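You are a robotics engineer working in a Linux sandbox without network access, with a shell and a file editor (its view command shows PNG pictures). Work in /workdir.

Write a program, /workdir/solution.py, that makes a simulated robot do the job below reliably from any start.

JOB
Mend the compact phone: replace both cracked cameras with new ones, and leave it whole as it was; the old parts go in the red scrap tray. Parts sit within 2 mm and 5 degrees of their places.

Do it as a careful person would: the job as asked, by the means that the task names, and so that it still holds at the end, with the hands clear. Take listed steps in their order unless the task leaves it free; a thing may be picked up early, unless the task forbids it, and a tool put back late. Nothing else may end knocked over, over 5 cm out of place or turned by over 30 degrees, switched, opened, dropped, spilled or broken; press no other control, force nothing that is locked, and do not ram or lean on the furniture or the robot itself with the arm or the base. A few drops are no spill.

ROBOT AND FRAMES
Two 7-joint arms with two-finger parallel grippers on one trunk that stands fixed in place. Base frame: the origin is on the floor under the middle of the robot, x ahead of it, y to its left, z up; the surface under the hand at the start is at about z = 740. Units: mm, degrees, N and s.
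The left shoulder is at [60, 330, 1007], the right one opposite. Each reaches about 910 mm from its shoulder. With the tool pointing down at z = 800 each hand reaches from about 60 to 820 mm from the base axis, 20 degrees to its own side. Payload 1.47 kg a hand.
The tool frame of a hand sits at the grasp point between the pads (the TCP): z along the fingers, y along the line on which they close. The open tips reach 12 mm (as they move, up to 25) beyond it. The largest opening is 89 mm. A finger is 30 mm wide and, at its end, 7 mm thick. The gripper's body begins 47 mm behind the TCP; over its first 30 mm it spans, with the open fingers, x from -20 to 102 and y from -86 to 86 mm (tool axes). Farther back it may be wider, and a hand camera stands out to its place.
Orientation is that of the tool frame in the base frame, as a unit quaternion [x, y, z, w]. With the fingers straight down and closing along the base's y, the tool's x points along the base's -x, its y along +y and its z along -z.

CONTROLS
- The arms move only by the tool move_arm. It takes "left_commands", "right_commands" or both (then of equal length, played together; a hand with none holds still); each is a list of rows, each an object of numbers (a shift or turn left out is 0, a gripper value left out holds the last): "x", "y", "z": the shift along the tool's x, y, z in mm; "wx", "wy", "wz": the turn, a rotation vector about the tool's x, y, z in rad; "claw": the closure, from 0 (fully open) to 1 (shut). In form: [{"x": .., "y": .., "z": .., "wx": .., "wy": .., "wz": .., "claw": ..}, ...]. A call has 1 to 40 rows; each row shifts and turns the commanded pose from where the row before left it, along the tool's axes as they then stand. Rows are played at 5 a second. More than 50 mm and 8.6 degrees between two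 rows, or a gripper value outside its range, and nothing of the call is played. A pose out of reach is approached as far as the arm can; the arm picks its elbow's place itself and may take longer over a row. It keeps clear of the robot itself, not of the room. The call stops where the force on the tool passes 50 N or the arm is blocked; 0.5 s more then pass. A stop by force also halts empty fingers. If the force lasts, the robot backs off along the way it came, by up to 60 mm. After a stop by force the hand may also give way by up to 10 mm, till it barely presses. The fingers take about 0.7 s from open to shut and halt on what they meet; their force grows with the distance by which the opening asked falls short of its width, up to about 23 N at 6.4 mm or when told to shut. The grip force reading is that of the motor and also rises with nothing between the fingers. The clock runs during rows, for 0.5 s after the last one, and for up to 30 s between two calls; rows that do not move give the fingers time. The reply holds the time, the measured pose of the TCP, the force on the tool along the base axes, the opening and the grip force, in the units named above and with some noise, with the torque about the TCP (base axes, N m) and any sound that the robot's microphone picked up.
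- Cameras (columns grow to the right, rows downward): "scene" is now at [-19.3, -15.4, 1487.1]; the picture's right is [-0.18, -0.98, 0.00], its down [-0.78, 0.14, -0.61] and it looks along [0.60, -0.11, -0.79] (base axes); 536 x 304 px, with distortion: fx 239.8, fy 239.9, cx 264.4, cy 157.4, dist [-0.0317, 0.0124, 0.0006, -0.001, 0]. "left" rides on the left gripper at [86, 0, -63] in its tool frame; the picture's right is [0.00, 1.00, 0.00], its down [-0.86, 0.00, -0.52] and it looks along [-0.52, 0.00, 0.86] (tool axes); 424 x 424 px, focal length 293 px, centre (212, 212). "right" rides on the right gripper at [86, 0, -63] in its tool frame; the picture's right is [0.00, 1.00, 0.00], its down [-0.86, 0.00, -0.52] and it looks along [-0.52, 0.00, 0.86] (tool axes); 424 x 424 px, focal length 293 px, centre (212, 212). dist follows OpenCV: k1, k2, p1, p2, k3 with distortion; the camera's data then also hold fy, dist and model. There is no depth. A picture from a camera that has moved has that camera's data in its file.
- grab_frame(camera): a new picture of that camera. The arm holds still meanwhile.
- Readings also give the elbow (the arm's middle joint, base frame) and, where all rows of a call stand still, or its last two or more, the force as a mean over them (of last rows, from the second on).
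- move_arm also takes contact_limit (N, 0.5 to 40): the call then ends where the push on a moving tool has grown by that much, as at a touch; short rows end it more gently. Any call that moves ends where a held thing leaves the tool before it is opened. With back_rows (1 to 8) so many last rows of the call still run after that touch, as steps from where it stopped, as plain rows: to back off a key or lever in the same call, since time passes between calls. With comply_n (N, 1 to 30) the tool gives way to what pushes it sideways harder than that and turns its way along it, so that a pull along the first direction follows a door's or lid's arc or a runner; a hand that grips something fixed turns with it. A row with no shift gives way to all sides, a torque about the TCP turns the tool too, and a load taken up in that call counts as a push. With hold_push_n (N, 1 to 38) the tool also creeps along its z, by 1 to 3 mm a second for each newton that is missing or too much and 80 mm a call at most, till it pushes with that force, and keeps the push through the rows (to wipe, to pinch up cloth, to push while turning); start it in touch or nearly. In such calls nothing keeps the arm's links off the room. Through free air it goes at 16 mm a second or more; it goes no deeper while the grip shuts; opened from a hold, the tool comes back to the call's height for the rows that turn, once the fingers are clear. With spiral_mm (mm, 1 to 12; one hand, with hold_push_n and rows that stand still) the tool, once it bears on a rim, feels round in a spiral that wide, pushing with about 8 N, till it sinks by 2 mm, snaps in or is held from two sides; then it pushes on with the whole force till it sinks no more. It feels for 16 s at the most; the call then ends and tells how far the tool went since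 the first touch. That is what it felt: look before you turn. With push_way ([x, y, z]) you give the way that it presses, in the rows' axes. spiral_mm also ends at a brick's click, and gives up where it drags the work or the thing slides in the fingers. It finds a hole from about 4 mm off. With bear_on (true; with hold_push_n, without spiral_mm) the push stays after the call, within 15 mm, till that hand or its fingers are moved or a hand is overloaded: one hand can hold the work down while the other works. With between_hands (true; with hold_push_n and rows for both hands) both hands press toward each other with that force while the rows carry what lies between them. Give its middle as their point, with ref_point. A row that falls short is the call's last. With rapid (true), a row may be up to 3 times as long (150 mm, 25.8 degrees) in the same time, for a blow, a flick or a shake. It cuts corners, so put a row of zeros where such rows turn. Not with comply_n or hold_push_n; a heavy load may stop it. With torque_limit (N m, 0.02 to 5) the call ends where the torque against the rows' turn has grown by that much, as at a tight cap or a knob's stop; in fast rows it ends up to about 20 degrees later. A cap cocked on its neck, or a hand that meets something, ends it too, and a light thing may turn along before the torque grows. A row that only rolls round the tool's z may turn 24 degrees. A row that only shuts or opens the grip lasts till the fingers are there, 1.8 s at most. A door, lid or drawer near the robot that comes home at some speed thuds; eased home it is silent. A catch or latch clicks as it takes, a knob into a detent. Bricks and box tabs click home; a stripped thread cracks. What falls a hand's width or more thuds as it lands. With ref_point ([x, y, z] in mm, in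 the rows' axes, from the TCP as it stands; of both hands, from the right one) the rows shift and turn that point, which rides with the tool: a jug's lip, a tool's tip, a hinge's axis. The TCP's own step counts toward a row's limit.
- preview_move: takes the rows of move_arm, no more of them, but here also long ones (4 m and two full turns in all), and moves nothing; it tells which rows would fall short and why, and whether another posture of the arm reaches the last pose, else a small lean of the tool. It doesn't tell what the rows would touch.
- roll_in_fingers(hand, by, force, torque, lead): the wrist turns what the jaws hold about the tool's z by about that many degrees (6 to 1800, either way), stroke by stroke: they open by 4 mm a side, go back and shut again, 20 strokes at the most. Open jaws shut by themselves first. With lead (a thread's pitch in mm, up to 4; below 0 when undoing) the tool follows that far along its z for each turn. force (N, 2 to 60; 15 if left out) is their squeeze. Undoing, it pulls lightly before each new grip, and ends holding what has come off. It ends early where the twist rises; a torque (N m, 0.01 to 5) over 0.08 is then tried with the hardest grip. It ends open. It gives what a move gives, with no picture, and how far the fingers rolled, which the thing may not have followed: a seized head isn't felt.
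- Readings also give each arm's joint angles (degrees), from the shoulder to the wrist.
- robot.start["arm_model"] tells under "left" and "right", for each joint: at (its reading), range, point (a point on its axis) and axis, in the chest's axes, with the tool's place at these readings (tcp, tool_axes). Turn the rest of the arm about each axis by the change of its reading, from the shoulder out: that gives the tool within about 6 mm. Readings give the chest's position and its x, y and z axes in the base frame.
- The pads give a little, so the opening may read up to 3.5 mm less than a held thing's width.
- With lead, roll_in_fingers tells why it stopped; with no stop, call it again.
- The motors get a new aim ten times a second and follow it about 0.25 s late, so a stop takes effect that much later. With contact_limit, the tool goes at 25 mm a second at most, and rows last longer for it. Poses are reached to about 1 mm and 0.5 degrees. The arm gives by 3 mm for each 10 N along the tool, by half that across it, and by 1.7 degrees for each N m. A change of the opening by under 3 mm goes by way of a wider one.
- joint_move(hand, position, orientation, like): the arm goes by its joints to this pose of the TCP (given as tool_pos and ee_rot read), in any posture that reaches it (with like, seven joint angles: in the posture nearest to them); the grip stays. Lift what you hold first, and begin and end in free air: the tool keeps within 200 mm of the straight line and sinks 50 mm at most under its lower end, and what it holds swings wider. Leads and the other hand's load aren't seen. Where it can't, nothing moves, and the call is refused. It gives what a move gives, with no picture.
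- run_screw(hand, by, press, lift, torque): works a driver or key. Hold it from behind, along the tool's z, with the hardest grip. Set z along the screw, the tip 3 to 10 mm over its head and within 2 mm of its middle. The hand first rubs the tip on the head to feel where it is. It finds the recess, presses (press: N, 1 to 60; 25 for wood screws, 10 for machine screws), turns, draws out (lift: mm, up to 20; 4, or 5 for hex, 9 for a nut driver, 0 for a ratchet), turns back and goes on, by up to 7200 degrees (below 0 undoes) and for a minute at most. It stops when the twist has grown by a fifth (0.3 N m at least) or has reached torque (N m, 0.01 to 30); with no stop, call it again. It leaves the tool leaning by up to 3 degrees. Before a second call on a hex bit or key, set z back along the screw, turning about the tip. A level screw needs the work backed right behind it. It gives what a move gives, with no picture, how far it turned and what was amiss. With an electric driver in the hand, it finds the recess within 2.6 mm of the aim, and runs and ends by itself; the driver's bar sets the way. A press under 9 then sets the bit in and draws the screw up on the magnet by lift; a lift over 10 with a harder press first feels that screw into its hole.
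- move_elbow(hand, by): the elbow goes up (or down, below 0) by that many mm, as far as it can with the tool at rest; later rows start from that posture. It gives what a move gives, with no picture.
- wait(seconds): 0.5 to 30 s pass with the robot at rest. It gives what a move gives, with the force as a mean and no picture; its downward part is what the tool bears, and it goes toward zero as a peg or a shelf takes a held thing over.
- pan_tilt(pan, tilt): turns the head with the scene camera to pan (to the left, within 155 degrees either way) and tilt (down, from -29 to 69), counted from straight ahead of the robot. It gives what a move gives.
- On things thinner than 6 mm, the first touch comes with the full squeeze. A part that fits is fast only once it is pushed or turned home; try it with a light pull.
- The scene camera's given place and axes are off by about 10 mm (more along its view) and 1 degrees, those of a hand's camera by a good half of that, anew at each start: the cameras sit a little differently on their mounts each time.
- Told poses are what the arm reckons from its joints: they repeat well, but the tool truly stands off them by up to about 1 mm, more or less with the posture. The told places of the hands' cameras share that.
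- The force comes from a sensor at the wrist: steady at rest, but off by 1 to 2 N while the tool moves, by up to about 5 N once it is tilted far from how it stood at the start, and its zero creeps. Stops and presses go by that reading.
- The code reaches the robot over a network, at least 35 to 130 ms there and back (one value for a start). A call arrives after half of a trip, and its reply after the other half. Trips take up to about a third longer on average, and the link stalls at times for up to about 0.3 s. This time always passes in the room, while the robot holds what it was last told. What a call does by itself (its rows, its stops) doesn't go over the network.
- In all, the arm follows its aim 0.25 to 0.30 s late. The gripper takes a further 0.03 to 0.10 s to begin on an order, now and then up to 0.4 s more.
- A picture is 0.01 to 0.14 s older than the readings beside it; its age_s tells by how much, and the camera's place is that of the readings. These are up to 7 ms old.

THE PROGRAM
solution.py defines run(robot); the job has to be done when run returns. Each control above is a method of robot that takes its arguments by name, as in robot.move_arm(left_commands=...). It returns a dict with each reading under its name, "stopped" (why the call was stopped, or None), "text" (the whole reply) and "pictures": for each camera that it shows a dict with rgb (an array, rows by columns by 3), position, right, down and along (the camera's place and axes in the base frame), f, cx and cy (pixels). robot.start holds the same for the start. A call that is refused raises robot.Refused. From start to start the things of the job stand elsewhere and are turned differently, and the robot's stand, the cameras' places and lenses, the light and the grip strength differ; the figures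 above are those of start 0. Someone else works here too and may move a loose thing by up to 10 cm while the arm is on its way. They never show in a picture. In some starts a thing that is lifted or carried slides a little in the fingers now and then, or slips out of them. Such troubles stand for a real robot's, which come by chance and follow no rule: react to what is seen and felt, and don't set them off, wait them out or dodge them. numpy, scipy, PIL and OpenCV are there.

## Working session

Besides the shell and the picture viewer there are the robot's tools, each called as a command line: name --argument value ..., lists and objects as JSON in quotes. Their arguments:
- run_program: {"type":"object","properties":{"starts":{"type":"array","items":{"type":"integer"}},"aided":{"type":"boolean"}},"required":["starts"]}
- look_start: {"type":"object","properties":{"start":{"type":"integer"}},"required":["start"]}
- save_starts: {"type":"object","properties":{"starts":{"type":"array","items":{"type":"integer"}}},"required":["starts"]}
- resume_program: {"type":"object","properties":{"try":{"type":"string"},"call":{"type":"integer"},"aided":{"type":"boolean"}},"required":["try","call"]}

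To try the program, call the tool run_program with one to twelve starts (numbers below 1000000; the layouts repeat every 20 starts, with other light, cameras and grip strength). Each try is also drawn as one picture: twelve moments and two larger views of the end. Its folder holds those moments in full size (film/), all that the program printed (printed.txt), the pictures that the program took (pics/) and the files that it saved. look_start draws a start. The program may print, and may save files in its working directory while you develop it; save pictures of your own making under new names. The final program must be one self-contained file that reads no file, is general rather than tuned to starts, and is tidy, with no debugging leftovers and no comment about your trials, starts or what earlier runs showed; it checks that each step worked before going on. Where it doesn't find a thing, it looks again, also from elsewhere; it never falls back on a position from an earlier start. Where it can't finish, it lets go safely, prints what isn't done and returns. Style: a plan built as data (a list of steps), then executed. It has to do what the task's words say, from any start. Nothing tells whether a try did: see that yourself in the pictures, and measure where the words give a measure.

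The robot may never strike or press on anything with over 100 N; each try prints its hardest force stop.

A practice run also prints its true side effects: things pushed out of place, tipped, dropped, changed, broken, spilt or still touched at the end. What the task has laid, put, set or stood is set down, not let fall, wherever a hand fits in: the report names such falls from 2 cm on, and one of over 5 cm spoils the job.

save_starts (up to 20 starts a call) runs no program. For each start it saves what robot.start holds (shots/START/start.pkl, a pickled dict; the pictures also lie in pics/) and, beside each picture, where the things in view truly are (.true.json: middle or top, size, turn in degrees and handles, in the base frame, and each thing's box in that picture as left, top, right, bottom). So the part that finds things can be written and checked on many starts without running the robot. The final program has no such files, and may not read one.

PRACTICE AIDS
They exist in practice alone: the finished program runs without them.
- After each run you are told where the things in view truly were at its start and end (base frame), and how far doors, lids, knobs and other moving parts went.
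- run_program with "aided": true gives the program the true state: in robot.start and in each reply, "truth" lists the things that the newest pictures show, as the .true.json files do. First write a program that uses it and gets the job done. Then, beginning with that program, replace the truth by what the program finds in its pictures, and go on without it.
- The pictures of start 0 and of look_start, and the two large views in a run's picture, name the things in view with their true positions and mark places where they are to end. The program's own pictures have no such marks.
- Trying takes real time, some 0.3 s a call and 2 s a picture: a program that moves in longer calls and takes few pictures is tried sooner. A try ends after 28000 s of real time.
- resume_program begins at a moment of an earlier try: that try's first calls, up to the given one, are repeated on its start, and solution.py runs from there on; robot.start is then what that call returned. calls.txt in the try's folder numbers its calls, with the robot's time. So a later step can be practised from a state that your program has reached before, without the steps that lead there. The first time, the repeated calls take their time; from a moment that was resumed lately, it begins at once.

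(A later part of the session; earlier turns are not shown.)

```bash
cd /workdir; for s in 1 2 15 17 25; do echo "== $s"; grep -E "feel_down|set_gap|~|PRINT|measure_held|False" runs/016_start$s/trace.txt | sed -E 's/ +/ /g; s/feel_down ->/fd/; s/set_gap ->/g/; s/ F \[[^]]*\]//; s/ phone T.*//; s/measure_held ->/MH/; s/heard: //' | cut -d' ' -f3- | tr '\n' '|' | cut -c1-2900; echo; done
```

```text
== 1
fd -0.31 xy [-0.3 -0.1] gap 71.6|g 60.0|~ pop z 794.3|fd 0.10 xy [0. 0.] gap 60.0|g 72.0|fd 0.20 xy [ 0.1 -0.2] gap 54.0|~ pop z 791.6|g 46.0|fd -0.11 xy [-0.4 0.2] gap 46.0|g 58.3|fd -0.86 xy [-0.1 0.2] gap 14.8|g 8.7|~ pop z 800.6|fd 0.79 xy [-0.2 0.3] gap 8.4|g 21.7|fd -0.70 xy [-0.2 0.3] gap 15.2|g 8.7|~ pop z 800.1|fd -0.98 xy [ 0.4 -0.2] gap 8.7|g 22.4|fd -0.61 xy [-0.2 0.1] gap 27.6|g 13.1|MH [0.86, 0.59] 0.86 held [-0.16, -0.61, 0.52] rot [-0. -0. 0.5]|fd 2.82 xy [0.6 0.2] gap 13.1|g 19.2|~ snap z 799.2|fd 0.91 xy [0.3 0. ] gap 0.0|fd 0.53 xy [-0.2 0.4] gap 27.6|g 12.7|MH [0.93, 0.65] 0.93 held [-0.03, 0.11, -0.53] rot [-0. -0. 0.]|fd 1.66 xy [-0.1 0. ] gap 12.7|g 19.2|~ snap z 798.9|fd 0.59 xy [ 0.1 -0.3] gap 0.0|fd 0.26 xy [-0.1 0.2] gap 60.8|g 46.0|MH [0.84, 0.96] 0.96 held [-0.06, -0.45, 1.0] rot [-0.1 -0.3 -0.1]|fd 1.79 xy [ 0.1 -0. ] gap 46.0|MH [0.85, 0.96] 0.96 held [-0.06, -0.43, 1.03] rot [-0.1 -0.3 -0. ]|fd 1.99 xy [ 0.1 -0.2] gap 46.0|MH [0.87, 0.96] 0.96 held [-0.05, -0.45, 1.01] rot [-0.1 -0.3 -0. ]|fd 1.97 xy [-0.2 -0.1] gap 46.0|MH [0.83, 0.96] 0.96 held [-0.06, -0.4, 1.05] rot [-0.1 -0.3 -0. ]|fd 1.92 xy [-0.1 -0. ] gap 46.0|PRINT fit the antenna cover: the antenna cover does not go into its seat|fd 0.74 xy [0.3 0.2] gap 46.0|g 58.3|fd 0.44 xy [ 0.4 -0.4] gap 60.8|g 46.0|MH [0.85, 0.97] 0.97 held [-0.09, 0.27, 0.88] rot [0.3 0.1 0. ]|fd 1.70 xy [0.1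 0.2] gap 46.0|g 54.3|~ snap z 796.0|fd 0.81 xy [ 0.1 -0.6] gap 0.0|fd 0.49 xy [0.2 0.1] gap 74.9|g 60.0|MH [0.89] 0.89 held [-0.12, 0.16, -1.77] rot [0.1 0.4 0. ]|fd 1.01 xy [-0.2 0.4] gap 60.0|g 72.4|fd 1.49 xy [-0.1 -0. ] gap 0.0|~ snap z 797.8|PRINT The phone is mended.|

== 2
fd 0.58 xy [-0.1 -0.1] gap 71.5|g 60.0|~ pop z 794.4|fd -0.18 xy [0.3 0. ] gap 60.0|g 72.0|fd -0.24 xy [-0.1 0.7] gap 54.1|~ pop z 791.9|g 46.1|fd 0.33 xy [0.4 0.1] gap 46.1|g 58.4|fd 0.24 xy [0.5 0.6] gap 14.7|g 8.8|~ pop z 801.6|fd -2.18 xy [0.4 0.6] gap 8.8|g 22.4|fd 0.34 xy [-0.4 0.5] gap 14.7|g 8.8|~ pop z 801.2|fd -3.65 xy [0. 0.5] gap 8.8|g 22.4|fd -0.42 xy [0.1 0.8] gap 27.5|g 12.8|MH [0.82, 0.62] 0.82 held [-0.05, -1.08, 0.43] rot [ 0. 0. -0.3]|fd 2.58 xy [0.5 0. ] gap 12.8|g 19.2|~ snap z 799.3|fd 0.35 xy [0. 0.2] gap 0.0|fd 0.38 xy [-0. 0.4] gap 27.5|g 13.1|MH [0.92, 0.63] 0.92 held [0.04, -1.34, -0.38] rot [ 0. -0. 0.5]|fd 1.74 xy [0.5 0. ] gap 13.1|g 19.2|~ snap z 799.4|fd 0.52 xy [-0. 0.1] gap 0.0|fd -0.41 xy [0. 0.6] gap 60.8|g 46.1|MH [0.86, 0.97] 0.97 held [-0.02, -0.47, 0.46] rot [-0.1 -0.1 0.1]|fd 1.54 xy [0. 0.2] gap 46.1|g 54.4|~ snap z 796.3|fd 0.69 xy [0.2 0.3] gap 0.0|fd 0.61 xy [-0.3 0.8] gap 74.9|g 60.0|MH [0.89] 0.89 held [-0.02, -0.67, -0.42] rot [-0. -0. -0.]|fd 1.22 xy [0. 0.] gap 60.0|g 72.0|fd 1.53 xy [0. 0.5] gap 0.0|~ snap z 798.1|PRINT The phone is mended.|

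== 15
fd 0.28 xy [ 0.1 -0.2] gap 71.5|g 60.0|~ pop z 794.7|fd -0.16 xy [-0. -0.3] gap 60.0|g 72.0|fd -0.01 xy [ 0.2 -0.3] gap 54.0|g 46.0|~ pop z 797.5|fd -0.27 xy [-0.1 0.1] gap 46.0|g 58.3|fd 0.39 xy [0.1 0.1] gap 14.8|g 8.8|~ pop z 801.0|fd 0.73 xy [ 0. -0.4] gap 8.8|g 22.3|fd -0.64 xy [0. 0.2] gap 14.8|g 8.8|~ pop z 800.8|fd -0.16 xy [ 0.4 -0.1] gap 8.8|g 22.3|fd -0.58 xy [ 0.3 -0.5] gap 27.6|g 13.2|MH [0.83, 0.65] 0.83 held [0.07, -0.85, 0.39] rot [-0. 0. 0.1]|~ gap 13.2 -> 12.8 at [ 643.6 -202.5 798.4]|fd 2.44 xy [ 0.4 -0.2] gap 12.8|g 19.2|~ snap z 799.6|fd 0.65 xy [-0.1 -0.3] gap 0.0|fd -0.80 xy [0.1 0.3] gap 27.6|g 13.2|MH [0.91, 0.56] 0.91 held [0.04, -0.79, 0.21] rot [-0. -0. -0.3]|fd 2.16 xy [-0.2 -0.1] gap 13.2|g 18.8|~ snap z 799.4|fd 0.35 xy [-0.1 0.4] gap 0.0|fd -0.56 xy [-0.1 0. ] gap 60.8|g 46.4|MH [0.88, 0.92] 0.92 held [0.04, -0.31, 0.33] rot [-0.2 -0.7 -0.7]|fd 1.14 xy [0.3 0.7] gap 46.4|g 54.4|~ snap z 796.6|fd 0.80 xy [-0.3 0.4] gap 0.0|fd -0.20 xy [0.3 0.1] gap 74.8|g 60.0|MH [0.9] 0.90 held [-0.05, -0.42, 0.37] rot [0. 0.3 0. ]|fd 0.83 xy [ 0.3 -0.2] gap 60.0|g 72.0|~ snap z 798.7|fd 0.57 xy [ 0.3 -0. ] gap 0.0|PRINT The phone is mended.|

== 17
fd 0.26 xy [0.1 0.1] gap 71.6|g 60.0|~ pop z 794.4|fd 0.08 xy [-0.3 0. ] gap 60.0|g 72.4|fd -0.14 xy [0.1 0.1] gap 54.0|g 46.0|~ pop z 797.1|fd 0.18 xy [ 0.3 -0.1] gap 46.0|g 58.4|fd 0.03 xy [ 0.1 -0.4] gap 14.8|g 8.8|~ pop z 800.7|fd -1.72 xy [-0. 0.3] gap 8.8|g 22.4|fd -0.32 xy [ 0.2 -0. ] gap 14.8|g 8.8|~ pop z 801.4|fd -3.22 xy [0.1 0.2] gap 8.8|g 22.4|fd -0.15 xy [ 0.1 -0.5] gap 27.6|g 13.2|MH [0.84, 0.63] 0.84 held [0.11, -0.52, 0.06] rot [-0. 0. 0.2]|fd 2.01 xy [-0.1 -0.1] gap 13.2|g 19.2|~ snap z 799.2|fd 0.25 xy [ 0.2 -0.4] gap 0.0|fd -0.51 xy [-0.1 0.2] gap 27.6|g 13.2|MH [0.88, 0.63] 0.88 held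 [-0.03, -0.61, 0.42] rot [0. 0. 0.1]|fd 2.43 xy [-0.1 -0.3] gap 13.2|g 18.8|~ snap z 799.4|fd 0.42 xy [-0.1 0. ] gap 0.0|fd -0.24 xy [-0.5 0.1] gap 60.8|g 46.0|MH [0.83, 0.95] 0.95 held [0.04, -0.3, 0.61] rot [ 0.6 -0.3 0.4]|fd 1.10 xy [ 0.1 -0.3] gap 46.0|g 54.5|~ snap z 796.4|fd 0.59 xy [ 0.2 -0.2] gap 0.0|fd -0.28 xy [0.1 0.4] gap 74.8|g 60.0|MH [0.91] 0.91 held [0.04, -0.28, 0.67] rot [ 0.1 -0.2 -0.1]|fd 1.26 xy [ 0.1 -0.2] gap 60.0|g 72.0|fd 1.10 xy [0.4 0.2] gap 0.0|~ snap z 798.1|PRINT The phone is mended.|

== 25
fd 0.11 xy [-0.1 0.6] gap 71.5|g 60.1|~ pop z 796.4|fd 0.47 xy [-0.1 0. ] gap 60.1|g 72.4|fd -0.24 xy [-0.1 0.5] gap 54.0|g 46.1|~ pop z 798.8|fd -0.08 xy [0.4 0.5] gap 46.1|g 58.4|recheck -> cracked camera v20 False -1.00 T(667.8 -103.4 767.0 y-0.6 t0.1) seat [-0. 0.1 -0. ] y-0.6 mis 0.22|fd -0.24 xy [-0.1 -0.3] gap 14.4|g 8.8|~ pop z 802.8|fd -2.78 xy [0. 0.] gap 8.8|g 22.4|fd 0.41 xy [ 0.1 -0.1] gap 14.8|g 8.8|~ pop z 802.3|fd -3.28 xy [-0.2 0.6] gap 8.8|g 21.1|fd 0.41 xy [ 0. -0.4] gap 27.6|g 13.2|MH [0.8, 0.65] 0.80 held [-0.02, 0.07, -0.29] rot [-0. 0. 0.2]|fd 1.39 xy [ 0.1 -0.3] gap 13.2|g 19.2|~ snap z 800.2|fd 0.08 xy [-0.2 0.3] gap 0.0|fd 0.20 xy [-0.2 -0. ] gap 27.6|g 13.2|MH [0.9, 0.67] 0.90 held [-0.01, -0.59, -0.19] rot [-0. -0. -0.3]|fd 1.18 xy [ 0.2 -0.3] gap 13.2|g 19.2|~ snap z 800.1|fd -0.03 xy [-0.4 -0.3] gap 0.0|fd 0.65 xy [-0.1 0.2] gap 60.8|g 46.1|MH [0.81, 0.83] 0.83 held [-0.04, -0.97, -0.83] rot [ 0.1 -0.6 0.1]|~ snap z 793.0|fd -0.13 xy [ 0.2 -0.4] gap 46.1|g 53.6|fd 0.50 xy [0. 0.3] gap 0.0|fd -0.95 xy [-0.8 0. ] gap 74.8|g 60.1|MH [0.88] 0.88 held [-0.03, -0.74, 0.96] rot [-0. 0.1 -0.2]|fd 1.13 xy [ 0.4 -0. ] gap 60.1|g 72.4|fd 1.16 xy [ 0.1 -0.2] gap 0.0|~ snap z 798.6|PRINT The phone is mended.|
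```

View /workdir/runs/016_start2/film.png

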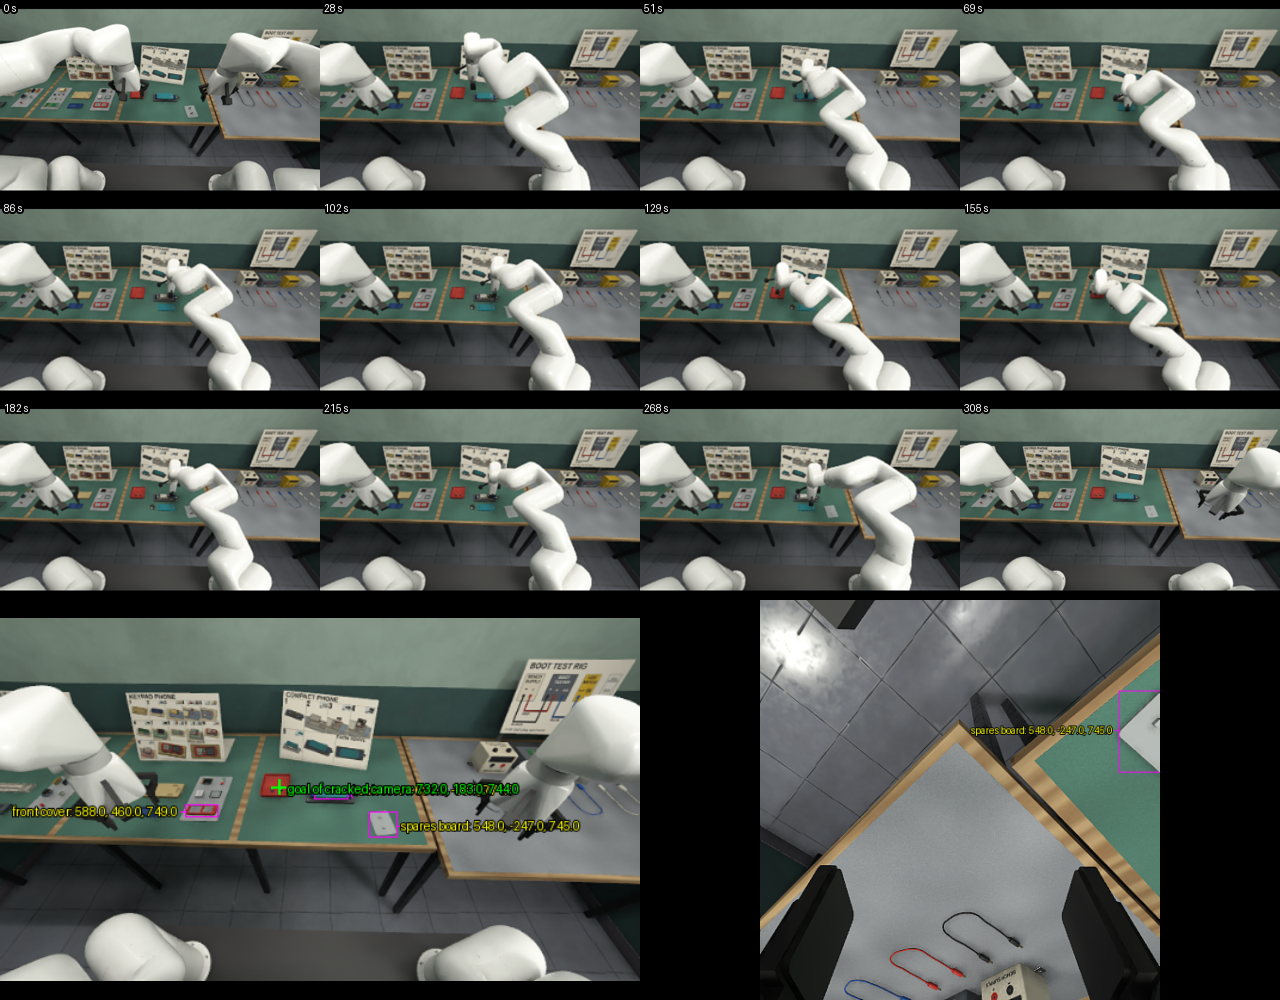

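```bash
cd /workdir; for s in 1 2 15 17 25; do echo "== $s"; sed -n '/fit_in new/,$p' runs/016_start$s/trace.txt | grep -E "recheck.*seat" | sed -E 's/.*recheck -> (\w+) \w+ v[0-9]+ True ([-0-9.]+).*seat/\1 \2/' | tr '\n' '|'; echo; grep -E "confirm" runs/016_start$s/trace.txt | cut -c8-100| tr '\n' '|'; echo; done; grep -B3 -A8 "v20 False" runs/016_start25/trace.txt | cut -c1-150
```

```text
== 1
new -1.00 [ 0.5 -0.2  0.6] y0.8 mis 0.63|new 0.68 [0.5 0.1 0.6] y0.2 mis 0.54|new -1.00 [ 0.1 -0.6  0.6] y1.3 mis 0.78|new 0.68 [-0.3 -0.   0.6] y0.5 mis 0.42|antenna 0.96 [0.2 0.2 0.7] y-0.1 mis 0.37|antenna 0.97 [0.1 0.6 0.6] y0.1 mis 0.61|back 0.94 [-0.2 -0.   0.8] y-0.0 mis 0.17|back 0.96 [ 0.2  0.1 -0.1] y0.0 mis 0.24|
 confirm -> phone True 0.88 T(629.6 -100.4 739.1 y0.1 t0.0)|confirm -> new camera True 0.81 T(619.6 -364.3 750.6 y32.7 t0.0)|confirm -> new camera True 0.83 T(661.8 -337.3 750.2 y33.2 t0.0)|
== 2
new 0.69 [0.5 0.2 0.6] y0.3 mis 0.63|new 0.70 [0.3 0.6 0.6] y0.4 mis 0.73|new -1.00 [ 0.4 -0.5  0.5] y-0.1 mis 0.68|new -1.00 [0.1 0.4 0.5] y-0.9 mis 0.63|antenna 0.93 [0.4 0.1 0.8] y-0.1 mis 0.46|antenna 0.97 [-0.2  0.4  0.6] y-0.1 mis 0.55|back 0.94 [0.1 0.2 1.2] y0.0 mis 0.22|back 0.96 [-0.2 -0.3  0.1] y-0.0 mis 0.39|
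 confirm -> phone True 0.92 T(679.9 -50.5 739.7 y-0.2 t0.1)|confirm -> new camera True 0.83 T(572.3 -243.6 750.9 y8.7 t0.0)|confirm -> new camera True 0.79 T(523.0 -251.7 750.9 y9.0 t0.0)|
== 15
new 0.73 [0.1 0.2 0.5] y0.4 mis 0.24|new 0.74 [0.2 0.6 0.5] y0.2 mis 0.63|new 0.68 [-0.5 -0.3  0.5] y-0.0 mis 0.62|new 0.75 [-0.1  0.4  0.5] y-0.1 mis 0.46|antenna 0.93 [0.5 0.6 0.6] y0.1 mis 0.77|antenna 0.94 [0.1 0.6 0.5] y0.0 mis 0.61|back 0.96 [0.3 0.1 1. ] y-0.1 mis 0.47|back 0.95 [ 0.4  0.1 -0.4] y-0.1 mis 0.55|
 confirm -> phone True 0.94 T(630.1 -150.2 739.6 y-0.2 t0.1)|confirm -> new camera True 0.80 T(621.5 -376.8 751.1 y-15.4 t0.0)|confirm -> new camera True 0.81 T(669.6 -390.3 751.2 y-15.9 t0.0)|
== 17
new 0.76 [0.1 0.  0.5] y-0.1 mis 0.11|new 0.77 [-0.   0.5  0.5] y-0.0 mis 0.51|new 0.69 [ 0.  -0.1  0.5] y0.4 mis 0.17|new 0.72 [0.1 0.4 0.5] y0.1 mis 0.44|antenna 0.94 [ 0.2 -0.1  0.7] y-0.3 mis 0.34|antenna 0.93 [-0.1  0.7  0.4] y0.0 mis 0.68|back 0.95 [0.2 0.  1. ] y-0.0 mis 0.21|back 0.95 [-0.2  0.3 -0.3] y-0.1 mis 0.41|
 confirm -> phone True 0.81 T(679.9 -49.6 739.8 y0.0 t0.0)|confirm -> new camera True 0.85 T(571.6 -192.4 751.0 y30.6 t0.0)|confirm -> new camera True 0.83 T(614.4 -166.9 750.9 y30.8 t0.0)|
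== 25
new 0.71 [ 0.1 -0.2  0.5] y0.0 mis 0.25|new 0.75 [0.4 0.5 0.4] y0.2 mis 0.67|new 0.72 [ 0.2 -0.1  0.5] y0.2 mis 0.32|new 0.74 [-0.1  0.5  0.5] y-0.2 mis 0.54|antenna 0.89 [0.3 0.1 0.4] y0.0 mis 0.28|antenna 0.90 [0.3 0.1 0.2] y-0.2 mis 0.39|back 0.90 [0.5 0.1 0.8] y-0.3 mis 0.82|back 0.92 [ 0.4 -0.2 -0. ] y-0.2 mis 0.72|
 confirm -> phone True 0.61 T(681.1 -51.5 742.1 y-0.1 t0.1)|confirm -> new camera True 0.85 T(577.1 -238.5 751.8 y-10.2 t0.0)|confirm -> new camera True 0.84 T(527.7 -229.5 752.3 y-10.2 t0.0)|  confirm -> cracked camera True 0.78 T(667.7 -103.2 767.0 y-0.2 t0.0) seat [-0.1  0.3  0. ] |
   95  recheck -> cracked camera v19 True 0.70 T(667.8 -103.4 767.0 y-0.6 t0.1) seat [-0.   0.1 -0. ] y-0.6 mis 0.22
   95  grasp cracked camera
   97   sightings -> cracked camera v20 [[0.69 T(667.7 -104.1 766.5 y-89.6 t0.0)] [0.67 T(667.8 -103.5 767.1 y-88.4 t0.0)]]
   97   recheck -> cracked camera v20 False -1.00 T(667.8 -103.4 767.0 y-0.6 t0.1) seat [-0.   0.1 -0. ] y-0.6 mis 0.22
   97   search cracked camera
   99    sightings -> cracked camera v21 [[0.71 T(667.8 -104.2 765.6 y-0.1 t0.0)] [0.63 T(696.7 -112.9 749.5 y-0.8 t0.0)]]
  105    sightings -> cracked camera v22 [[0.74 T(667.8 -103.4 766.6 y0.3 t0.0)] [0.74 T(667.9 -103.4 766.6 y0.6 t0.0)]]
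  105    confirm -> cracked camera True 0.78 T(667.7 -103.2 767.0 y-0.2 t0.0) seat [-0.1  0.3  0. ] y-0.1 mis 0.35
  110   sightings -> cracked camera v24 [[0.66 T(667.8 -103.2 767.3 y-0.9 t0.0)] [0.66 T(667.8 -103.3 767.1 y-0.4 t0.0)]]
  110   recheck -> cracked camera v24 True -1.00 T(667.8 -103.4 767.0 y-0.4 t0.0) seat [-0.   0.1  0. ] y-0.4 mis 0.19
  115   feel_down -> -0.24 xy [-0.1 -0.3] F [0.0, 0.0, 0.0] gap 14.4
  116   set_gap -> 8.8 F [0.3, 0.3, 2.3]
```

```bash
cd /workdir && ls && ls runs | tail -20 && cat build.sh && cat src/s1_geometry.py src/s2_models.py
```

```text
build.sh
dev
pics
runs
shots
solution.py
src
start0
009_start4
010_start4
011_start4
012_start0
012_start1
012_start2
012_start3
013_start4
014_start12
014_start14
014_start15
015_start0
015_start12
015_start3
016_start1
016_start15
016_start17
016_start2
016_start25
016_start3
#!/bin/bash
# usage: build.sh [extra files]  -> solution.py
cd /workdir; cat src/s1_geometry.py src/s2_models.py src/s3_vision.py src/s4_arm.py src/s5_job.py "$@" > solution.py; python3 -c "
import ast;ast.parse(open('/workdir/solution.py').read())" && wc -l solution.py
"""Mend the compact phone: take off its covers, swap both cameras, close it again.

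Everything is found in the pictures of the hand cameras: a drawing of each thing is
matched for a first guess, then its edges are fitted for the exact pose. Poses are
4 x 4 matrices in mm; angles are in degrees.
"""
import re
from dataclasses import dataclass
from functools import lru_cache
from itertools import product

import cv2
import numpy as np
from numpy.linalg import inv, norm
from scipy import fft
from scipy.spatial.transform import Rotation


# ---------------------------------------------------------------- poses

def rotation(vector):
    return Rotation.from_rotvec(np.radians(vector)).as_matrix()


def rotation_vector(turn):
    return np.degrees(Rotation.from_matrix(turn[:3, :3]).as_rotvec())


def frame(place=(0, 0, 0), yaw=0.0, turn=None):
    pose = np.eye(4)
    pose[:3, :3] = rotation([0, 0, yaw]) if turn is None else turn
    pose[:3, 3] = place
    return pose


def nudged(pose, change):
    """The pose shifted and turned about its own origin, along the outer axes."""
    return frame(pose[:3, 3] + change[:3], turn=rotation(change[3:6]) @ pose[:3, :3])


def apply(pose, points):
    return np.asarray(points, float) @ pose[:3, :3].T + pose[:3, 3]


def heading(vector):
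    return np.degrees(np.arctan2(vector[1], vector[0]))


def wrapped(angle):
    return (angle + 180) % 360 - 180


def tilt(pose):
    return np.degrees(np.arccos(np.clip(pose[2, 2], -1, 1)))


def grid(*axes):
    return np.array(list(product(*axes)), float)


def span(reach, step):
    return np.arange(-int(reach / step), int(reach / step) + 1) * step


# ---------------------------------------------------------------- shapes

def rect(x0, x1, y0, y1, radius=0.0):
    corners = np.array([(x1, y1), (x0, y1), (x0, y0), (x1, y0)], float)
    if not radius:
        return corners
    arc = np.linspace(0, np.pi / 2, 5 if radius > 3 else 2)
    return np.vstack([corner - radius * np.sign(corner - corners.mean(0))
                      + radius * np.c_[np.cos(arc + k * np.pi / 2), np.sin(arc + k * np.pi / 2)]
                      for k, corner in enumerate(corners)])


def disc(x, y, radius, corners=12):
    angle = (np.arange(corners) + 0.5) * 2 * np.pi / corners
    return [x, y] + radius * np.c_[np.cos(angle), np.sin(angle)]


class Solid:
    """An upright prism, or a flat mark where both heights are equal.

    against: the colour expected next to its edges, if that is known.
    edges: which are fitted: 'outline', 'all' (creases too), 'top' or None.
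    """

    def __init__(self, outline, low, high, colour, against=None, edges='outline'):
        outline = np.asarray(outline, float)
        self.colour, self.edges, self.flat = np.array(colour, float), edges, low == high
        self.contrast = np.zeros(3)
        if against is not None:
            self.contrast = (self.colour - against) / norm(self.colour - against)
        self.low, self.high = (np.c_[outline, np.full(len(outline), z)] for z in (low, high))
        side = np.roll(outline, -1, 0) - outline
        self.walls = np.c_[side[:, 1], -side[:, 0], 0 * side[:, 0]] / norm(side, axis=1)[:, None]
        self.normals = np.vstack([self.walls, [0, 0, 1], [0, 0, -1]])
        self.offsets = np.r_[(self.walls * self.low).sum(1), high, -low]

    def faces(self, eye):
        """Corners and shade of each face that is turned to the eye."""
        count = len(self.low)
        for i in np.flatnonzero(self.normals @ eye > self.offsets):
            j = (i + 1) % count
            if i == count or (i > count and not self.flat):
                yield (self.high if i == count else self.low), 1.0
            elif not self.flat:
                yield np.array([self.low[i], self.low[j], self.high[j], self.high[i]]), 0.75

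    def hides(self, points, eye):
        outside = points @ self.normals.T - self.offsets + 0.05
        leaving = (eye - points) @ self.normals.T
        cross = -outside / np.where(np.abs(leaving) < 1e-9, 1e-9, leaving)
        enters = np.where(leaving < 0, cross, 0).max(1)
        return np.maximum(enters, 0.002) < np.where(leaving >= 0, cross, 1).min(1)


class Model:
    """Solids, and points along their edges. Those of a `merged` one show only a common outline."""

    def __init__(self, solids, step=2.3, merged=False):
        self.solids, self.merged = solids, merged
        self.corners = np.vstack([np.vstack([solid.low, solid.high]) for solid in solids])
        self.middle, radius = self.corners.mean(0), norm(self.corners[:, :2], axis=1).max()
        self.small, self.scale = radius < 20, min(1.5, 45 / radius)
        self.half = radius + 4 / self.scale
        up, rows = np.array([0.0, 0, 1]), []
        for k, solid in enumerate(solids):
            for i, wall in enumerate(solid.walls if solid.edges else []):
                j = (i + 1) % len(solid.low)
                lines = [(solid.high[i], solid.high[j], up, wall, solid.flat or solid.edges == 'all')]
                if not solid.flat and solid.edges != 'top':
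                    lines += [(solid.low[i], solid.low[j], -up, wall, False),
                              (solid.low[j], solid.high[j], wall, solid.walls[j], False)]
                for a, b, first, second, crease in lines:
                    length = norm(b - a)
                    count = max(int(length / step + 0.4), int(length > 1))
                    out = wall if solid.flat else first + second
                    rows += [np.r_[a + (n + 0.5) / count * (b - a), (b - a) / length, out,
                                   first, second, solid.contrast, crease, k] for n in range(count)]
        rows = np.array(rows)
        self.points, self.along, self.out, self.first, self.second, self.contrast = np.hsplit(rows[:, :18], 6)
        self.crease, self.owner = rows[:, 18] > 0, rows[:, 19]

    def seen(self, eye):
        """Indices of the edge points that can be seen from the eye."""
        first, second = (((eye - self.points) * face).sum(1) > 0 for face in (self.first, self.second))
        seen = np.where(self.crease, first, first != second) | (self.crease & second & (self.out[:, 2] != 0))
        tested = eye + 2 * (self.points + 0.1 * self.out - eye) if self.merged else self.points
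        for k, solid in enumerate(self.solids):
            if not solid.flat:
                seen &= (self.owner == k) | ~solid.hides(tested, eye)
        return np.flatnonzero(seen)


# ---------------------------------------------------------------- the things
# Each has its origin at its foot. In the phone, -y is the end with the cameras.

MAT, TEAL, RED, BLUE = (75, 120, 100), (50, 130, 145), (150, 48, 42), (40, 70, 140)
WHITE, SILVER, GREY, SLATE, BLACK = (215, 215, 200), (160, 160, 158), (115, 115, 115), (68, 68, 72), (32, 32, 32)
GOLD, ORANGE, LENS = (170, 135, 60), (135, 88, 45), (60, 62, 90)


def mark(outline, height, colour, against=None, edges='outline'):
    return Solid(outline, height, height, colour, against, edges)


def back_cover(foot):
    top = foot + 7.7
    return ([Solid(rect(-30, 30, -68, 68, 9), foot, top, TEAL, edges='top'),
             mark(disc(0, -52.15, 2.2), top, WHITE, TEAL)]
            + [mark(disc(x, -52.1, 7.22, 16), top + 1.5, SILVER, TEAL) for x in (-13, 13)]
            + [mark(disc(x, -52.1, 4.9), top + 1.5, SLATE, edges=None) for x in (-13, 13)]
            + [mark(rect(-9, 9, y - 0.42, y + 0.42), top, BLACK, TEAL) for y in (53.7, 55.7, 57.7)])


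def camera_module(body, lens, against):
    return Model([Solid(rect(-6.5, 6.5, -6.5, 6.5), 0, 4.2, body, edges='all'),
                  Solid(disc(0, 0, 4.35), 4.2, 8.15, BLACK, against),
                  mark(disc(0, 0, 3.0), 8.15, lens, edges=None),
                  Solid(rect(-3.05, 3.05, 6.3, 10.8), 1.9, 2.15, ORANGE, (89, 89, 89)),
                  Solid(rect(-4.5, 4.5, 10.6, 16.05), 0.9, 2.35, BLACK)], step=2.0)


BACK_COVER = Model(back_cover(0), step=2.7)
ANTENNA_COVER = Model([
    Solid(rect(-22, 22, -19, 19), 0, 2.8, BLACK, edges=None),
    Solid(rect(-23, 23, -20.3, 19.7), 2.8, 4.3, BLACK, edges=None),
    mark(rect(-1.22, 1.22, -18.95, -4.5), 4.3, GOLD, BLACK),
    mark(rect(-19.3, -0.78, -2.85, 15.65), 4.3, SILVER, BLACK),
    mark([(3.8, 15.65), (3.8, 13.22), (16.88, 13.22), (16.88, -2.85), (19.31, -2.85), (19.31, 15.65)],
         4.3, GOLD, BLACK)])
FRESH_CAMERA = camera_module(SILVER, LENS, SILVER)
CRACKED_CAMERA = camera_module((55, 55, 58), GREY, None)
JIG = ([Solid(rect(-39, 39, -100, 100, 4), 0, 8, SLATE, edges=None)]
       + [Solid(rect(-21, 21, y - 8, y + 8), 8, 22, BLUE, edges=None) for y in (-76, 76)])
SHUT_PHONE = Model(JIG + back_cover(26.0), step=2.7)
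OPEN_PHONE = Model([mark(rect(-23.15, 23.15, -17.6, 44.85, 1.2), 30.6, GREY, BLACK),
                    mark(rect(-16.03, 16.03, -11.8, 39.2, 1.2), 30.6, WHITE, GREY)])
BOARD = Model([Solid(rect(-55, 55, -40, 40, 9), 0, 3.2, SILVER, MAT)], step=5)
TRAY = Model([Solid(rect(-65, 65, -60, 60, 10), 0, 20, RED, MAT)], step=5)

TABLE = 740.3
BOARD_TOP, POST_TOP, TRAY_FLOOR = 3.2, 10.7, 3.7
FULLY_OPEN = 89.0


def finger_reach(gap):
    """How far the fingertips stand out beyond the TCP."""
    return np.interp(gap, [0, 13, 20, 35, 50, 60, 70, 80, 89], [24.3, 24.7, 24.6, 24.0, 22.3, 20.5, 18.2, 15.1, 11.7])


@lru_cache(maxsize=None)
def fingers(gap):
    """Pads, their backs and the links behind them, in the tool frame."""
    end = finger_reach(gap)
    blocks = [(-14.3, 13.4, 0, 2, 30, 1.2, 'outline'), (-14, 15.85, 2, 7, 30, 2.0, 'outline'),
              (-12, 8.7, 7, 13.4, 30, 11.9, 'outline'), (-20, 20, -1, 18, 45, 27, None),
              (-20, 20, -1, 70, 65, 42, None)]
    return Model([Solid(rect(x0, x1, *sorted(side * (gap / 2 + y) for y in (y0, y1))),
                        end - top, end - bottom, BLACK, GREY, edges)
                  for side in (-1, 1) for x0, x1, y0, y1, top, bottom, edges in blocks], merged=True)
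```

```bash
cd /workdir && cat src/s3_vision.py
```

```text
# ---------------------------------------------------------------- seeing

MOUNT = frame([86.15, 0, -62.65], turn=rotation([0, -31.18, 0]) @ rotation([0, 0, 90]))


def sample(image, pixels, method=cv2.INTER_LINEAR):
    pixels = pixels.astype(np.float32)
    return cv2.remap(image, pixels[..., 0], pixels[..., 1], method)


def best_first(rated):
    return sorted(rated, key=lambda item: -item[0])


def paint(image, corners, colour):
    cv2.fillPoly(image, [np.round(np.clip(corners, -3000, 3000) * 16).astype(np.int32)], colour, shift=4)


class View:
    """A picture of a hand camera, with the pose of the tool and the opening at that moment."""

    def __init__(self, picture, tool_place, gap, mount):
        self.rgb = np.asarray(picture['rgb'], np.float32)
        self.focal, self.centre = picture['f'], np.array([picture['cx'], picture['cy']]) - 0.5
        axes = Rotation.from_matrix(np.array([picture[name] for name in ('right', 'down', 'along')]).T)
        self.tool = frame(tool_place, turn=axes.as_matrix() @ MOUNT[:3, :3].T)
        self.fingers = fingers(round(gap, 1))
        self.remount(mount)

    def remount(self, mount):
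        self.mount, self.camera = mount, self.tool @ mount
        self.eye = self.camera[:3, 3]
        covered = np.zeros(self.rgb.shape[:2], np.uint8)
        for solid in self.fingers.solids:
            for corners, _ in solid.faces(mount[:3, 3]):
                paint(covered, self.pixels(apply(inv(mount), corners)), 1)
        self.clear = 1 - cv2.dilate(covered, np.ones((5, 5))).astype(np.float32)

    def pixels(self, points):
        """Where points given in the camera's frame lie in the picture."""
        return self.centre + self.focal * points[..., :2] / np.maximum(points[..., 2:], 1)

    def edge_normals(self, model, chosen, pose):
        points = model.points[chosen]
        pixels, ahead, outside = (self.pixels(apply(pose, points + 0.1 * way))
                                  for way in (0, model.along[chosen], model.out[chosen]))
        normals = (ahead - pixels)[:, ::-1] * [1, -1]
        normals *= (np.sign(((outside - pixels) * normals).sum(1)) / (norm(normals, axis=1) + 1e-9))[:, None]
        return pixels, normals

    def plan(self, middle, height, half, scale):
        """The picture laid out on a level square (rows along x), and where that shows anything."""
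        steps = span(half, 1 / scale)
        x, y = np.meshgrid(middle[0] + steps, middle[1] + steps, indexing='ij')
        pixels = self.pixels(apply(inv(self.camera), np.stack([x, y, 0 * x + height], -1)))
        shrink = self.focal / norm(self.eye - [middle[0], middle[1], height]) / scale
        image = sample(cv2.GaussianBlur(self.rgb, (0, 0), max(0.4 * shrink, 0.3)), pixels)
        return image, sample(self.clear, pixels) > 0.99


def find_edges(view, model, pose, reach):
    """For the model at a pose in the camera's frame: its points in view, and the edges next to them."""
    chosen = model.seen(inv(pose)[:3, 3])
    pixels, normals = view.edge_normals(model, chosen, pose)
    inside = ((pixels > reach + 2) & (pixels < np.array(view.clear.shape[::-1]) - reach - 3)).all(1)
    if inside.any() and model is not view.fingers:
        inside &= sample(view.clear, pixels[None])[0] > 0.99
    chosen, pixels, normals = chosen[inside], pixels[inside], normals[inside]
    if not len(chosen):
        return chosen, pixels, normals, np.zeros(0)
    steps = span(reach + 1, 0.5)
    across = pixels[:, None] + steps[:, None] * normals[:, None]
    along = (normals[:, ::-1] * [1, -1])[:, None]
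    profile = np.mean([sample(view.rgb, across + k * along, cv2.INTER_CUBIC) for k in (-1.2, 0, 1.2)], 0)
    strength = edge_strength(profile[:, :-2] - profile[:, 2:], model.contrast[chosen][:, None])
    before, middle, after, steps = strength[:, :-2], strength[:, 1:-1], strength[:, 2:], steps[2:-2]
    peaks = ((middle >= before) & (middle > after)) * middle
    best = np.arange(len(chosen)), np.argmax(peaks * np.exp(-(steps / reach) ** 2), 1)
    bend = np.minimum(before[best] - 2 * middle[best] + after[best], -1e-6)
    offset = steps[best[1]] + 0.25 * np.clip((before[best] - after[best]) / bend, -1, 1)
    return chosen, pixels + offset[:, None] * normals, normals, np.clip((peaks[best] - 3) / 10, 0, 1)


def edge_strength(step, contrast):
    return np.where(contrast.any(-1), (step * contrast).sum(-1), norm(step, axis=-1))


def adjust(scene, spread, reaches=(4, 3, 2, 1.5, 1.5)):
    """scene(x) lists (view, model, pose in the camera's frame). Gives the x that fits the
    edges best, given its spread about zero, and for each item the share of edges that agree."""
    x, stiffness = np.zeros(len(spread)), np.asarray(spread, float) ** -2
    for reach in reaches:
        found = [find_edges(*item, reach) for item in scene(x)]
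        trust = np.concatenate([edges[3] for edges in found])

        def misfit(values):
            return np.concatenate([((view.pixels(apply(pose, model.points[chosen])) - pixels) * normals).sum(1)
                                   for (view, model, pose), (chosen, pixels, normals, _) in zip(scene(values), found)])

        start = misfit(x)
        slope = np.array([misfit(x + 1e-3 * unit) - start for unit in np.eye(len(x))]).T * 1e3
        change = np.zeros(len(x))
        for width in np.array([1, 0.5, 0.3, 0.25]) * reach:
            left = start + slope @ change
            weight = 4 * trust / (1 + (left / width) ** 2) ** 2
            change -= np.linalg.solve(slope.T @ (slope * weight[:, None]) + np.diag(stiffness),
                                      slope.T @ (weight * left) + stiffness * (x + change))
        x = x + change
    agreeing = np.split(trust * np.exp(-(misfit(x) / 0.85) ** 2), np.cumsum([len(edges[0]) for edges in found])[:-1])
    return x, [part.sum() / max(len(part), 25) for part in agreeing]


def fit(views, model, guess, spread, reaches=(4, 3, 2, 1.5, 1.5)):
    """The pose near the guess that fits these views, and the mean share of agreeing edges."""
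    change, shares = adjust(lambda x: [(view, model, inv(view.camera) @ nudged(guess, x)) for view in views],
                            spread, reaches)
    return nudged(guess, change), float(np.mean(shares))


def outline_scores(view, model, poses):
    """How well the edges show at each of many similar poses, given in the camera's frame."""
    usual = poses[len(poses) // 2]
    chosen = model.seen(inv(usual)[:3, 3])
    _, normals = view.edge_normals(model, chosen, usual)
    pixels = view.pixels(np.einsum('kij,nj->kni', poses[:, :3, :3], model.points[chosen]) + poses[:, None, :3, 3])
    image = 60 * np.log(cv2.GaussianBlur(view.rgb, (0, 0), 1.0) + 20)
    step = sample(image, pixels - 1.8 * normals) - sample(image, pixels + 1.8 * normals)
    shown = 1 if model is view.fingers else sample(view.clear, pixels)
    return (np.tanh(edge_strength(step, model.contrast[chosen]) / 40) * shown).mean(1)


def drawing(model, pose, eye, height, ground):
    """The model as View.plan would show it on a square about its origin, and how much of each pixel it covers."""
    size, local = len(span(model.half, 1 / model.scale)), apply(inv(pose), eye)
    image = np.full((3 * size, 3 * size, 4), [*ground, 0], np.uint8)
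    solids = model.solids
    if model.small:
        solids = sorted(solids, key=lambda solid: -norm((solid.low + solid.high).mean(0) / 2 - local))
    for solid in solids:
        for corners, shade in solid.faces(local):
            rays = apply(pose, corners) - eye
            level = eye + rays * (height - eye[2]) / rays[:, 2:] - pose[:3, 3]
            paint(image, level[:, 1::-1] * 3 * model.scale + (3 * size - 1) / 2, [*(solid.colour * shade), 255])
    image = cv2.resize(image, (size, size), interpolation=cv2.INTER_AREA).astype(np.float32)
    image = cv2.GaussianBlur(image, (0, 0), 0.6)
    return image[..., :3], image[..., 3] / 255


def tones(colours):
    """Colours on a scale on which light and shade count for less than hue."""
    return np.log(colours + 20) @ (np.eye(3, dtype=np.float32) - 0.2)


def likeness(view, model, pose):
    """Correlation of the picture with the model's own colours, within its outline."""
    height = apply(pose, model.middle)[2]
    image, shown = view.plan(pose[:2, 3], height, model.half, model.scale)
    drawn, cover = drawing(model, pose, view.eye, height, (0, 0, 0))
    inside = shown & (cover > 0.85)
    if inside.sum() <= 0.4 * cover.sum():
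        return 0.0
    seen, drawn = (tones(colours[inside]) - tones(colours[inside]).mean(0) for colours in (image, drawn))
    return max(float((seen * drawn).sum() / (norm(seen) * norm(drawn) + 1e-9)), 0.0)


def match(view, model, turns, middle, reach, floor):
    """Rated poses at which the model's drawing correlates with the picture: for each of the
    turns, lying at the floor's height, with its origin within reach of the middle."""
    height = floor + 0.6 * np.ptp(model.corners[:, 2])
    image, shown = view.plan(middle, height, reach + model.half, model.scale)
    if shown.mean() < 0.1:
        return []
    image[~shown] = ground = np.median(image[shown], axis=0)
    image, shape, found = tones(image) - tones(ground), [fft.next_fast_len(len(image), True)] * 2, []
    spectra = fft.rfft2(np.stack([*np.moveaxis(image, 2, 0), (image ** 2).sum(2)]), shape)
    for turn in turns:
        pose = frame([middle[0], middle[1], floor - (model.corners @ turn[2]).min()], turn=turn)
        drawn, cover = drawing(model, pose, view.eye, height, ground)
        mask = cv2.dilate(np.float32(cover > 0.2), np.ones([5 if model.small else 21] * 2))
        drawn = (tones(drawn) - tones(drawn[mask > 0]).mean(0)) * mask[..., None]
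        kernels = fft.rfft2(np.stack([*np.moveaxis(drawn, 2, 0), mask]), shape).conj()
        count = len(image) - len(mask) + 1
        sums = fft.irfft2([*(spectra * kernels[3]), (spectra * kernels)[:3].sum(0)], shape)[:, :count, :count]
        spread = sums[3] - (sums[:3] ** 2).sum(0) / mask.sum() + 0.001 * mask.sum()
        scores = sums[4] / (norm(drawn) * np.sqrt(spread))
        peaks = np.argwhere(scores == cv2.dilate(scores, np.ones((15, 15))))
        found += [(scores[tuple(peak)], frame([*(peak - (count - 1) / 2) / model.scale, 0]) @ pose)
                  for peak in peaks[np.argsort(-scores[tuple(peaks.T)])[:4]]]
    return best_first(found)


def calibrate_fingers(view):
    """The camera's mount as the fingers in its picture tell it."""
    shifts = grid(span(15, 1.0), span(15, 1.0), span(18, 3.0))
    scores = outline_scores(view, view.fingers, np.array([frame(-shift) @ inv(MOUNT) for shift in shifts]))
    rough = MOUNT @ frame(shifts[scores.argmax()])
    change, _ = adjust(lambda x: [(view, view.fingers, inv(nudged(rough, x)))], [5, 5, 5, 0.4, 0.4, 0.4])
    return nudged(rough, change)


def calibrate(views, mount, phone):
    """Mount and phone together, from the fingers and the shut phone in these views."""
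    def scene(x):
        camera, items = nudged(mount, x[:6]), []
        for view, error in zip(views, x[12:].reshape(-1, 3)):
            items += [(view, view.fingers, inv(camera)),
                      (view, SHUT_PHONE, inv(frame(error) @ view.tool @ camera) @ nudged(phone, x[6:12]))]
        return items

    change, shares = adjust(scene, [5, 5, 5, 1, 1, 1, 5, 5, 3, 0.02, 0.02, 3] + [0.2] * 3 * len(views))
    return nudged(mount, change[:6]), nudged(phone, change[6:12]), min(shares)
```

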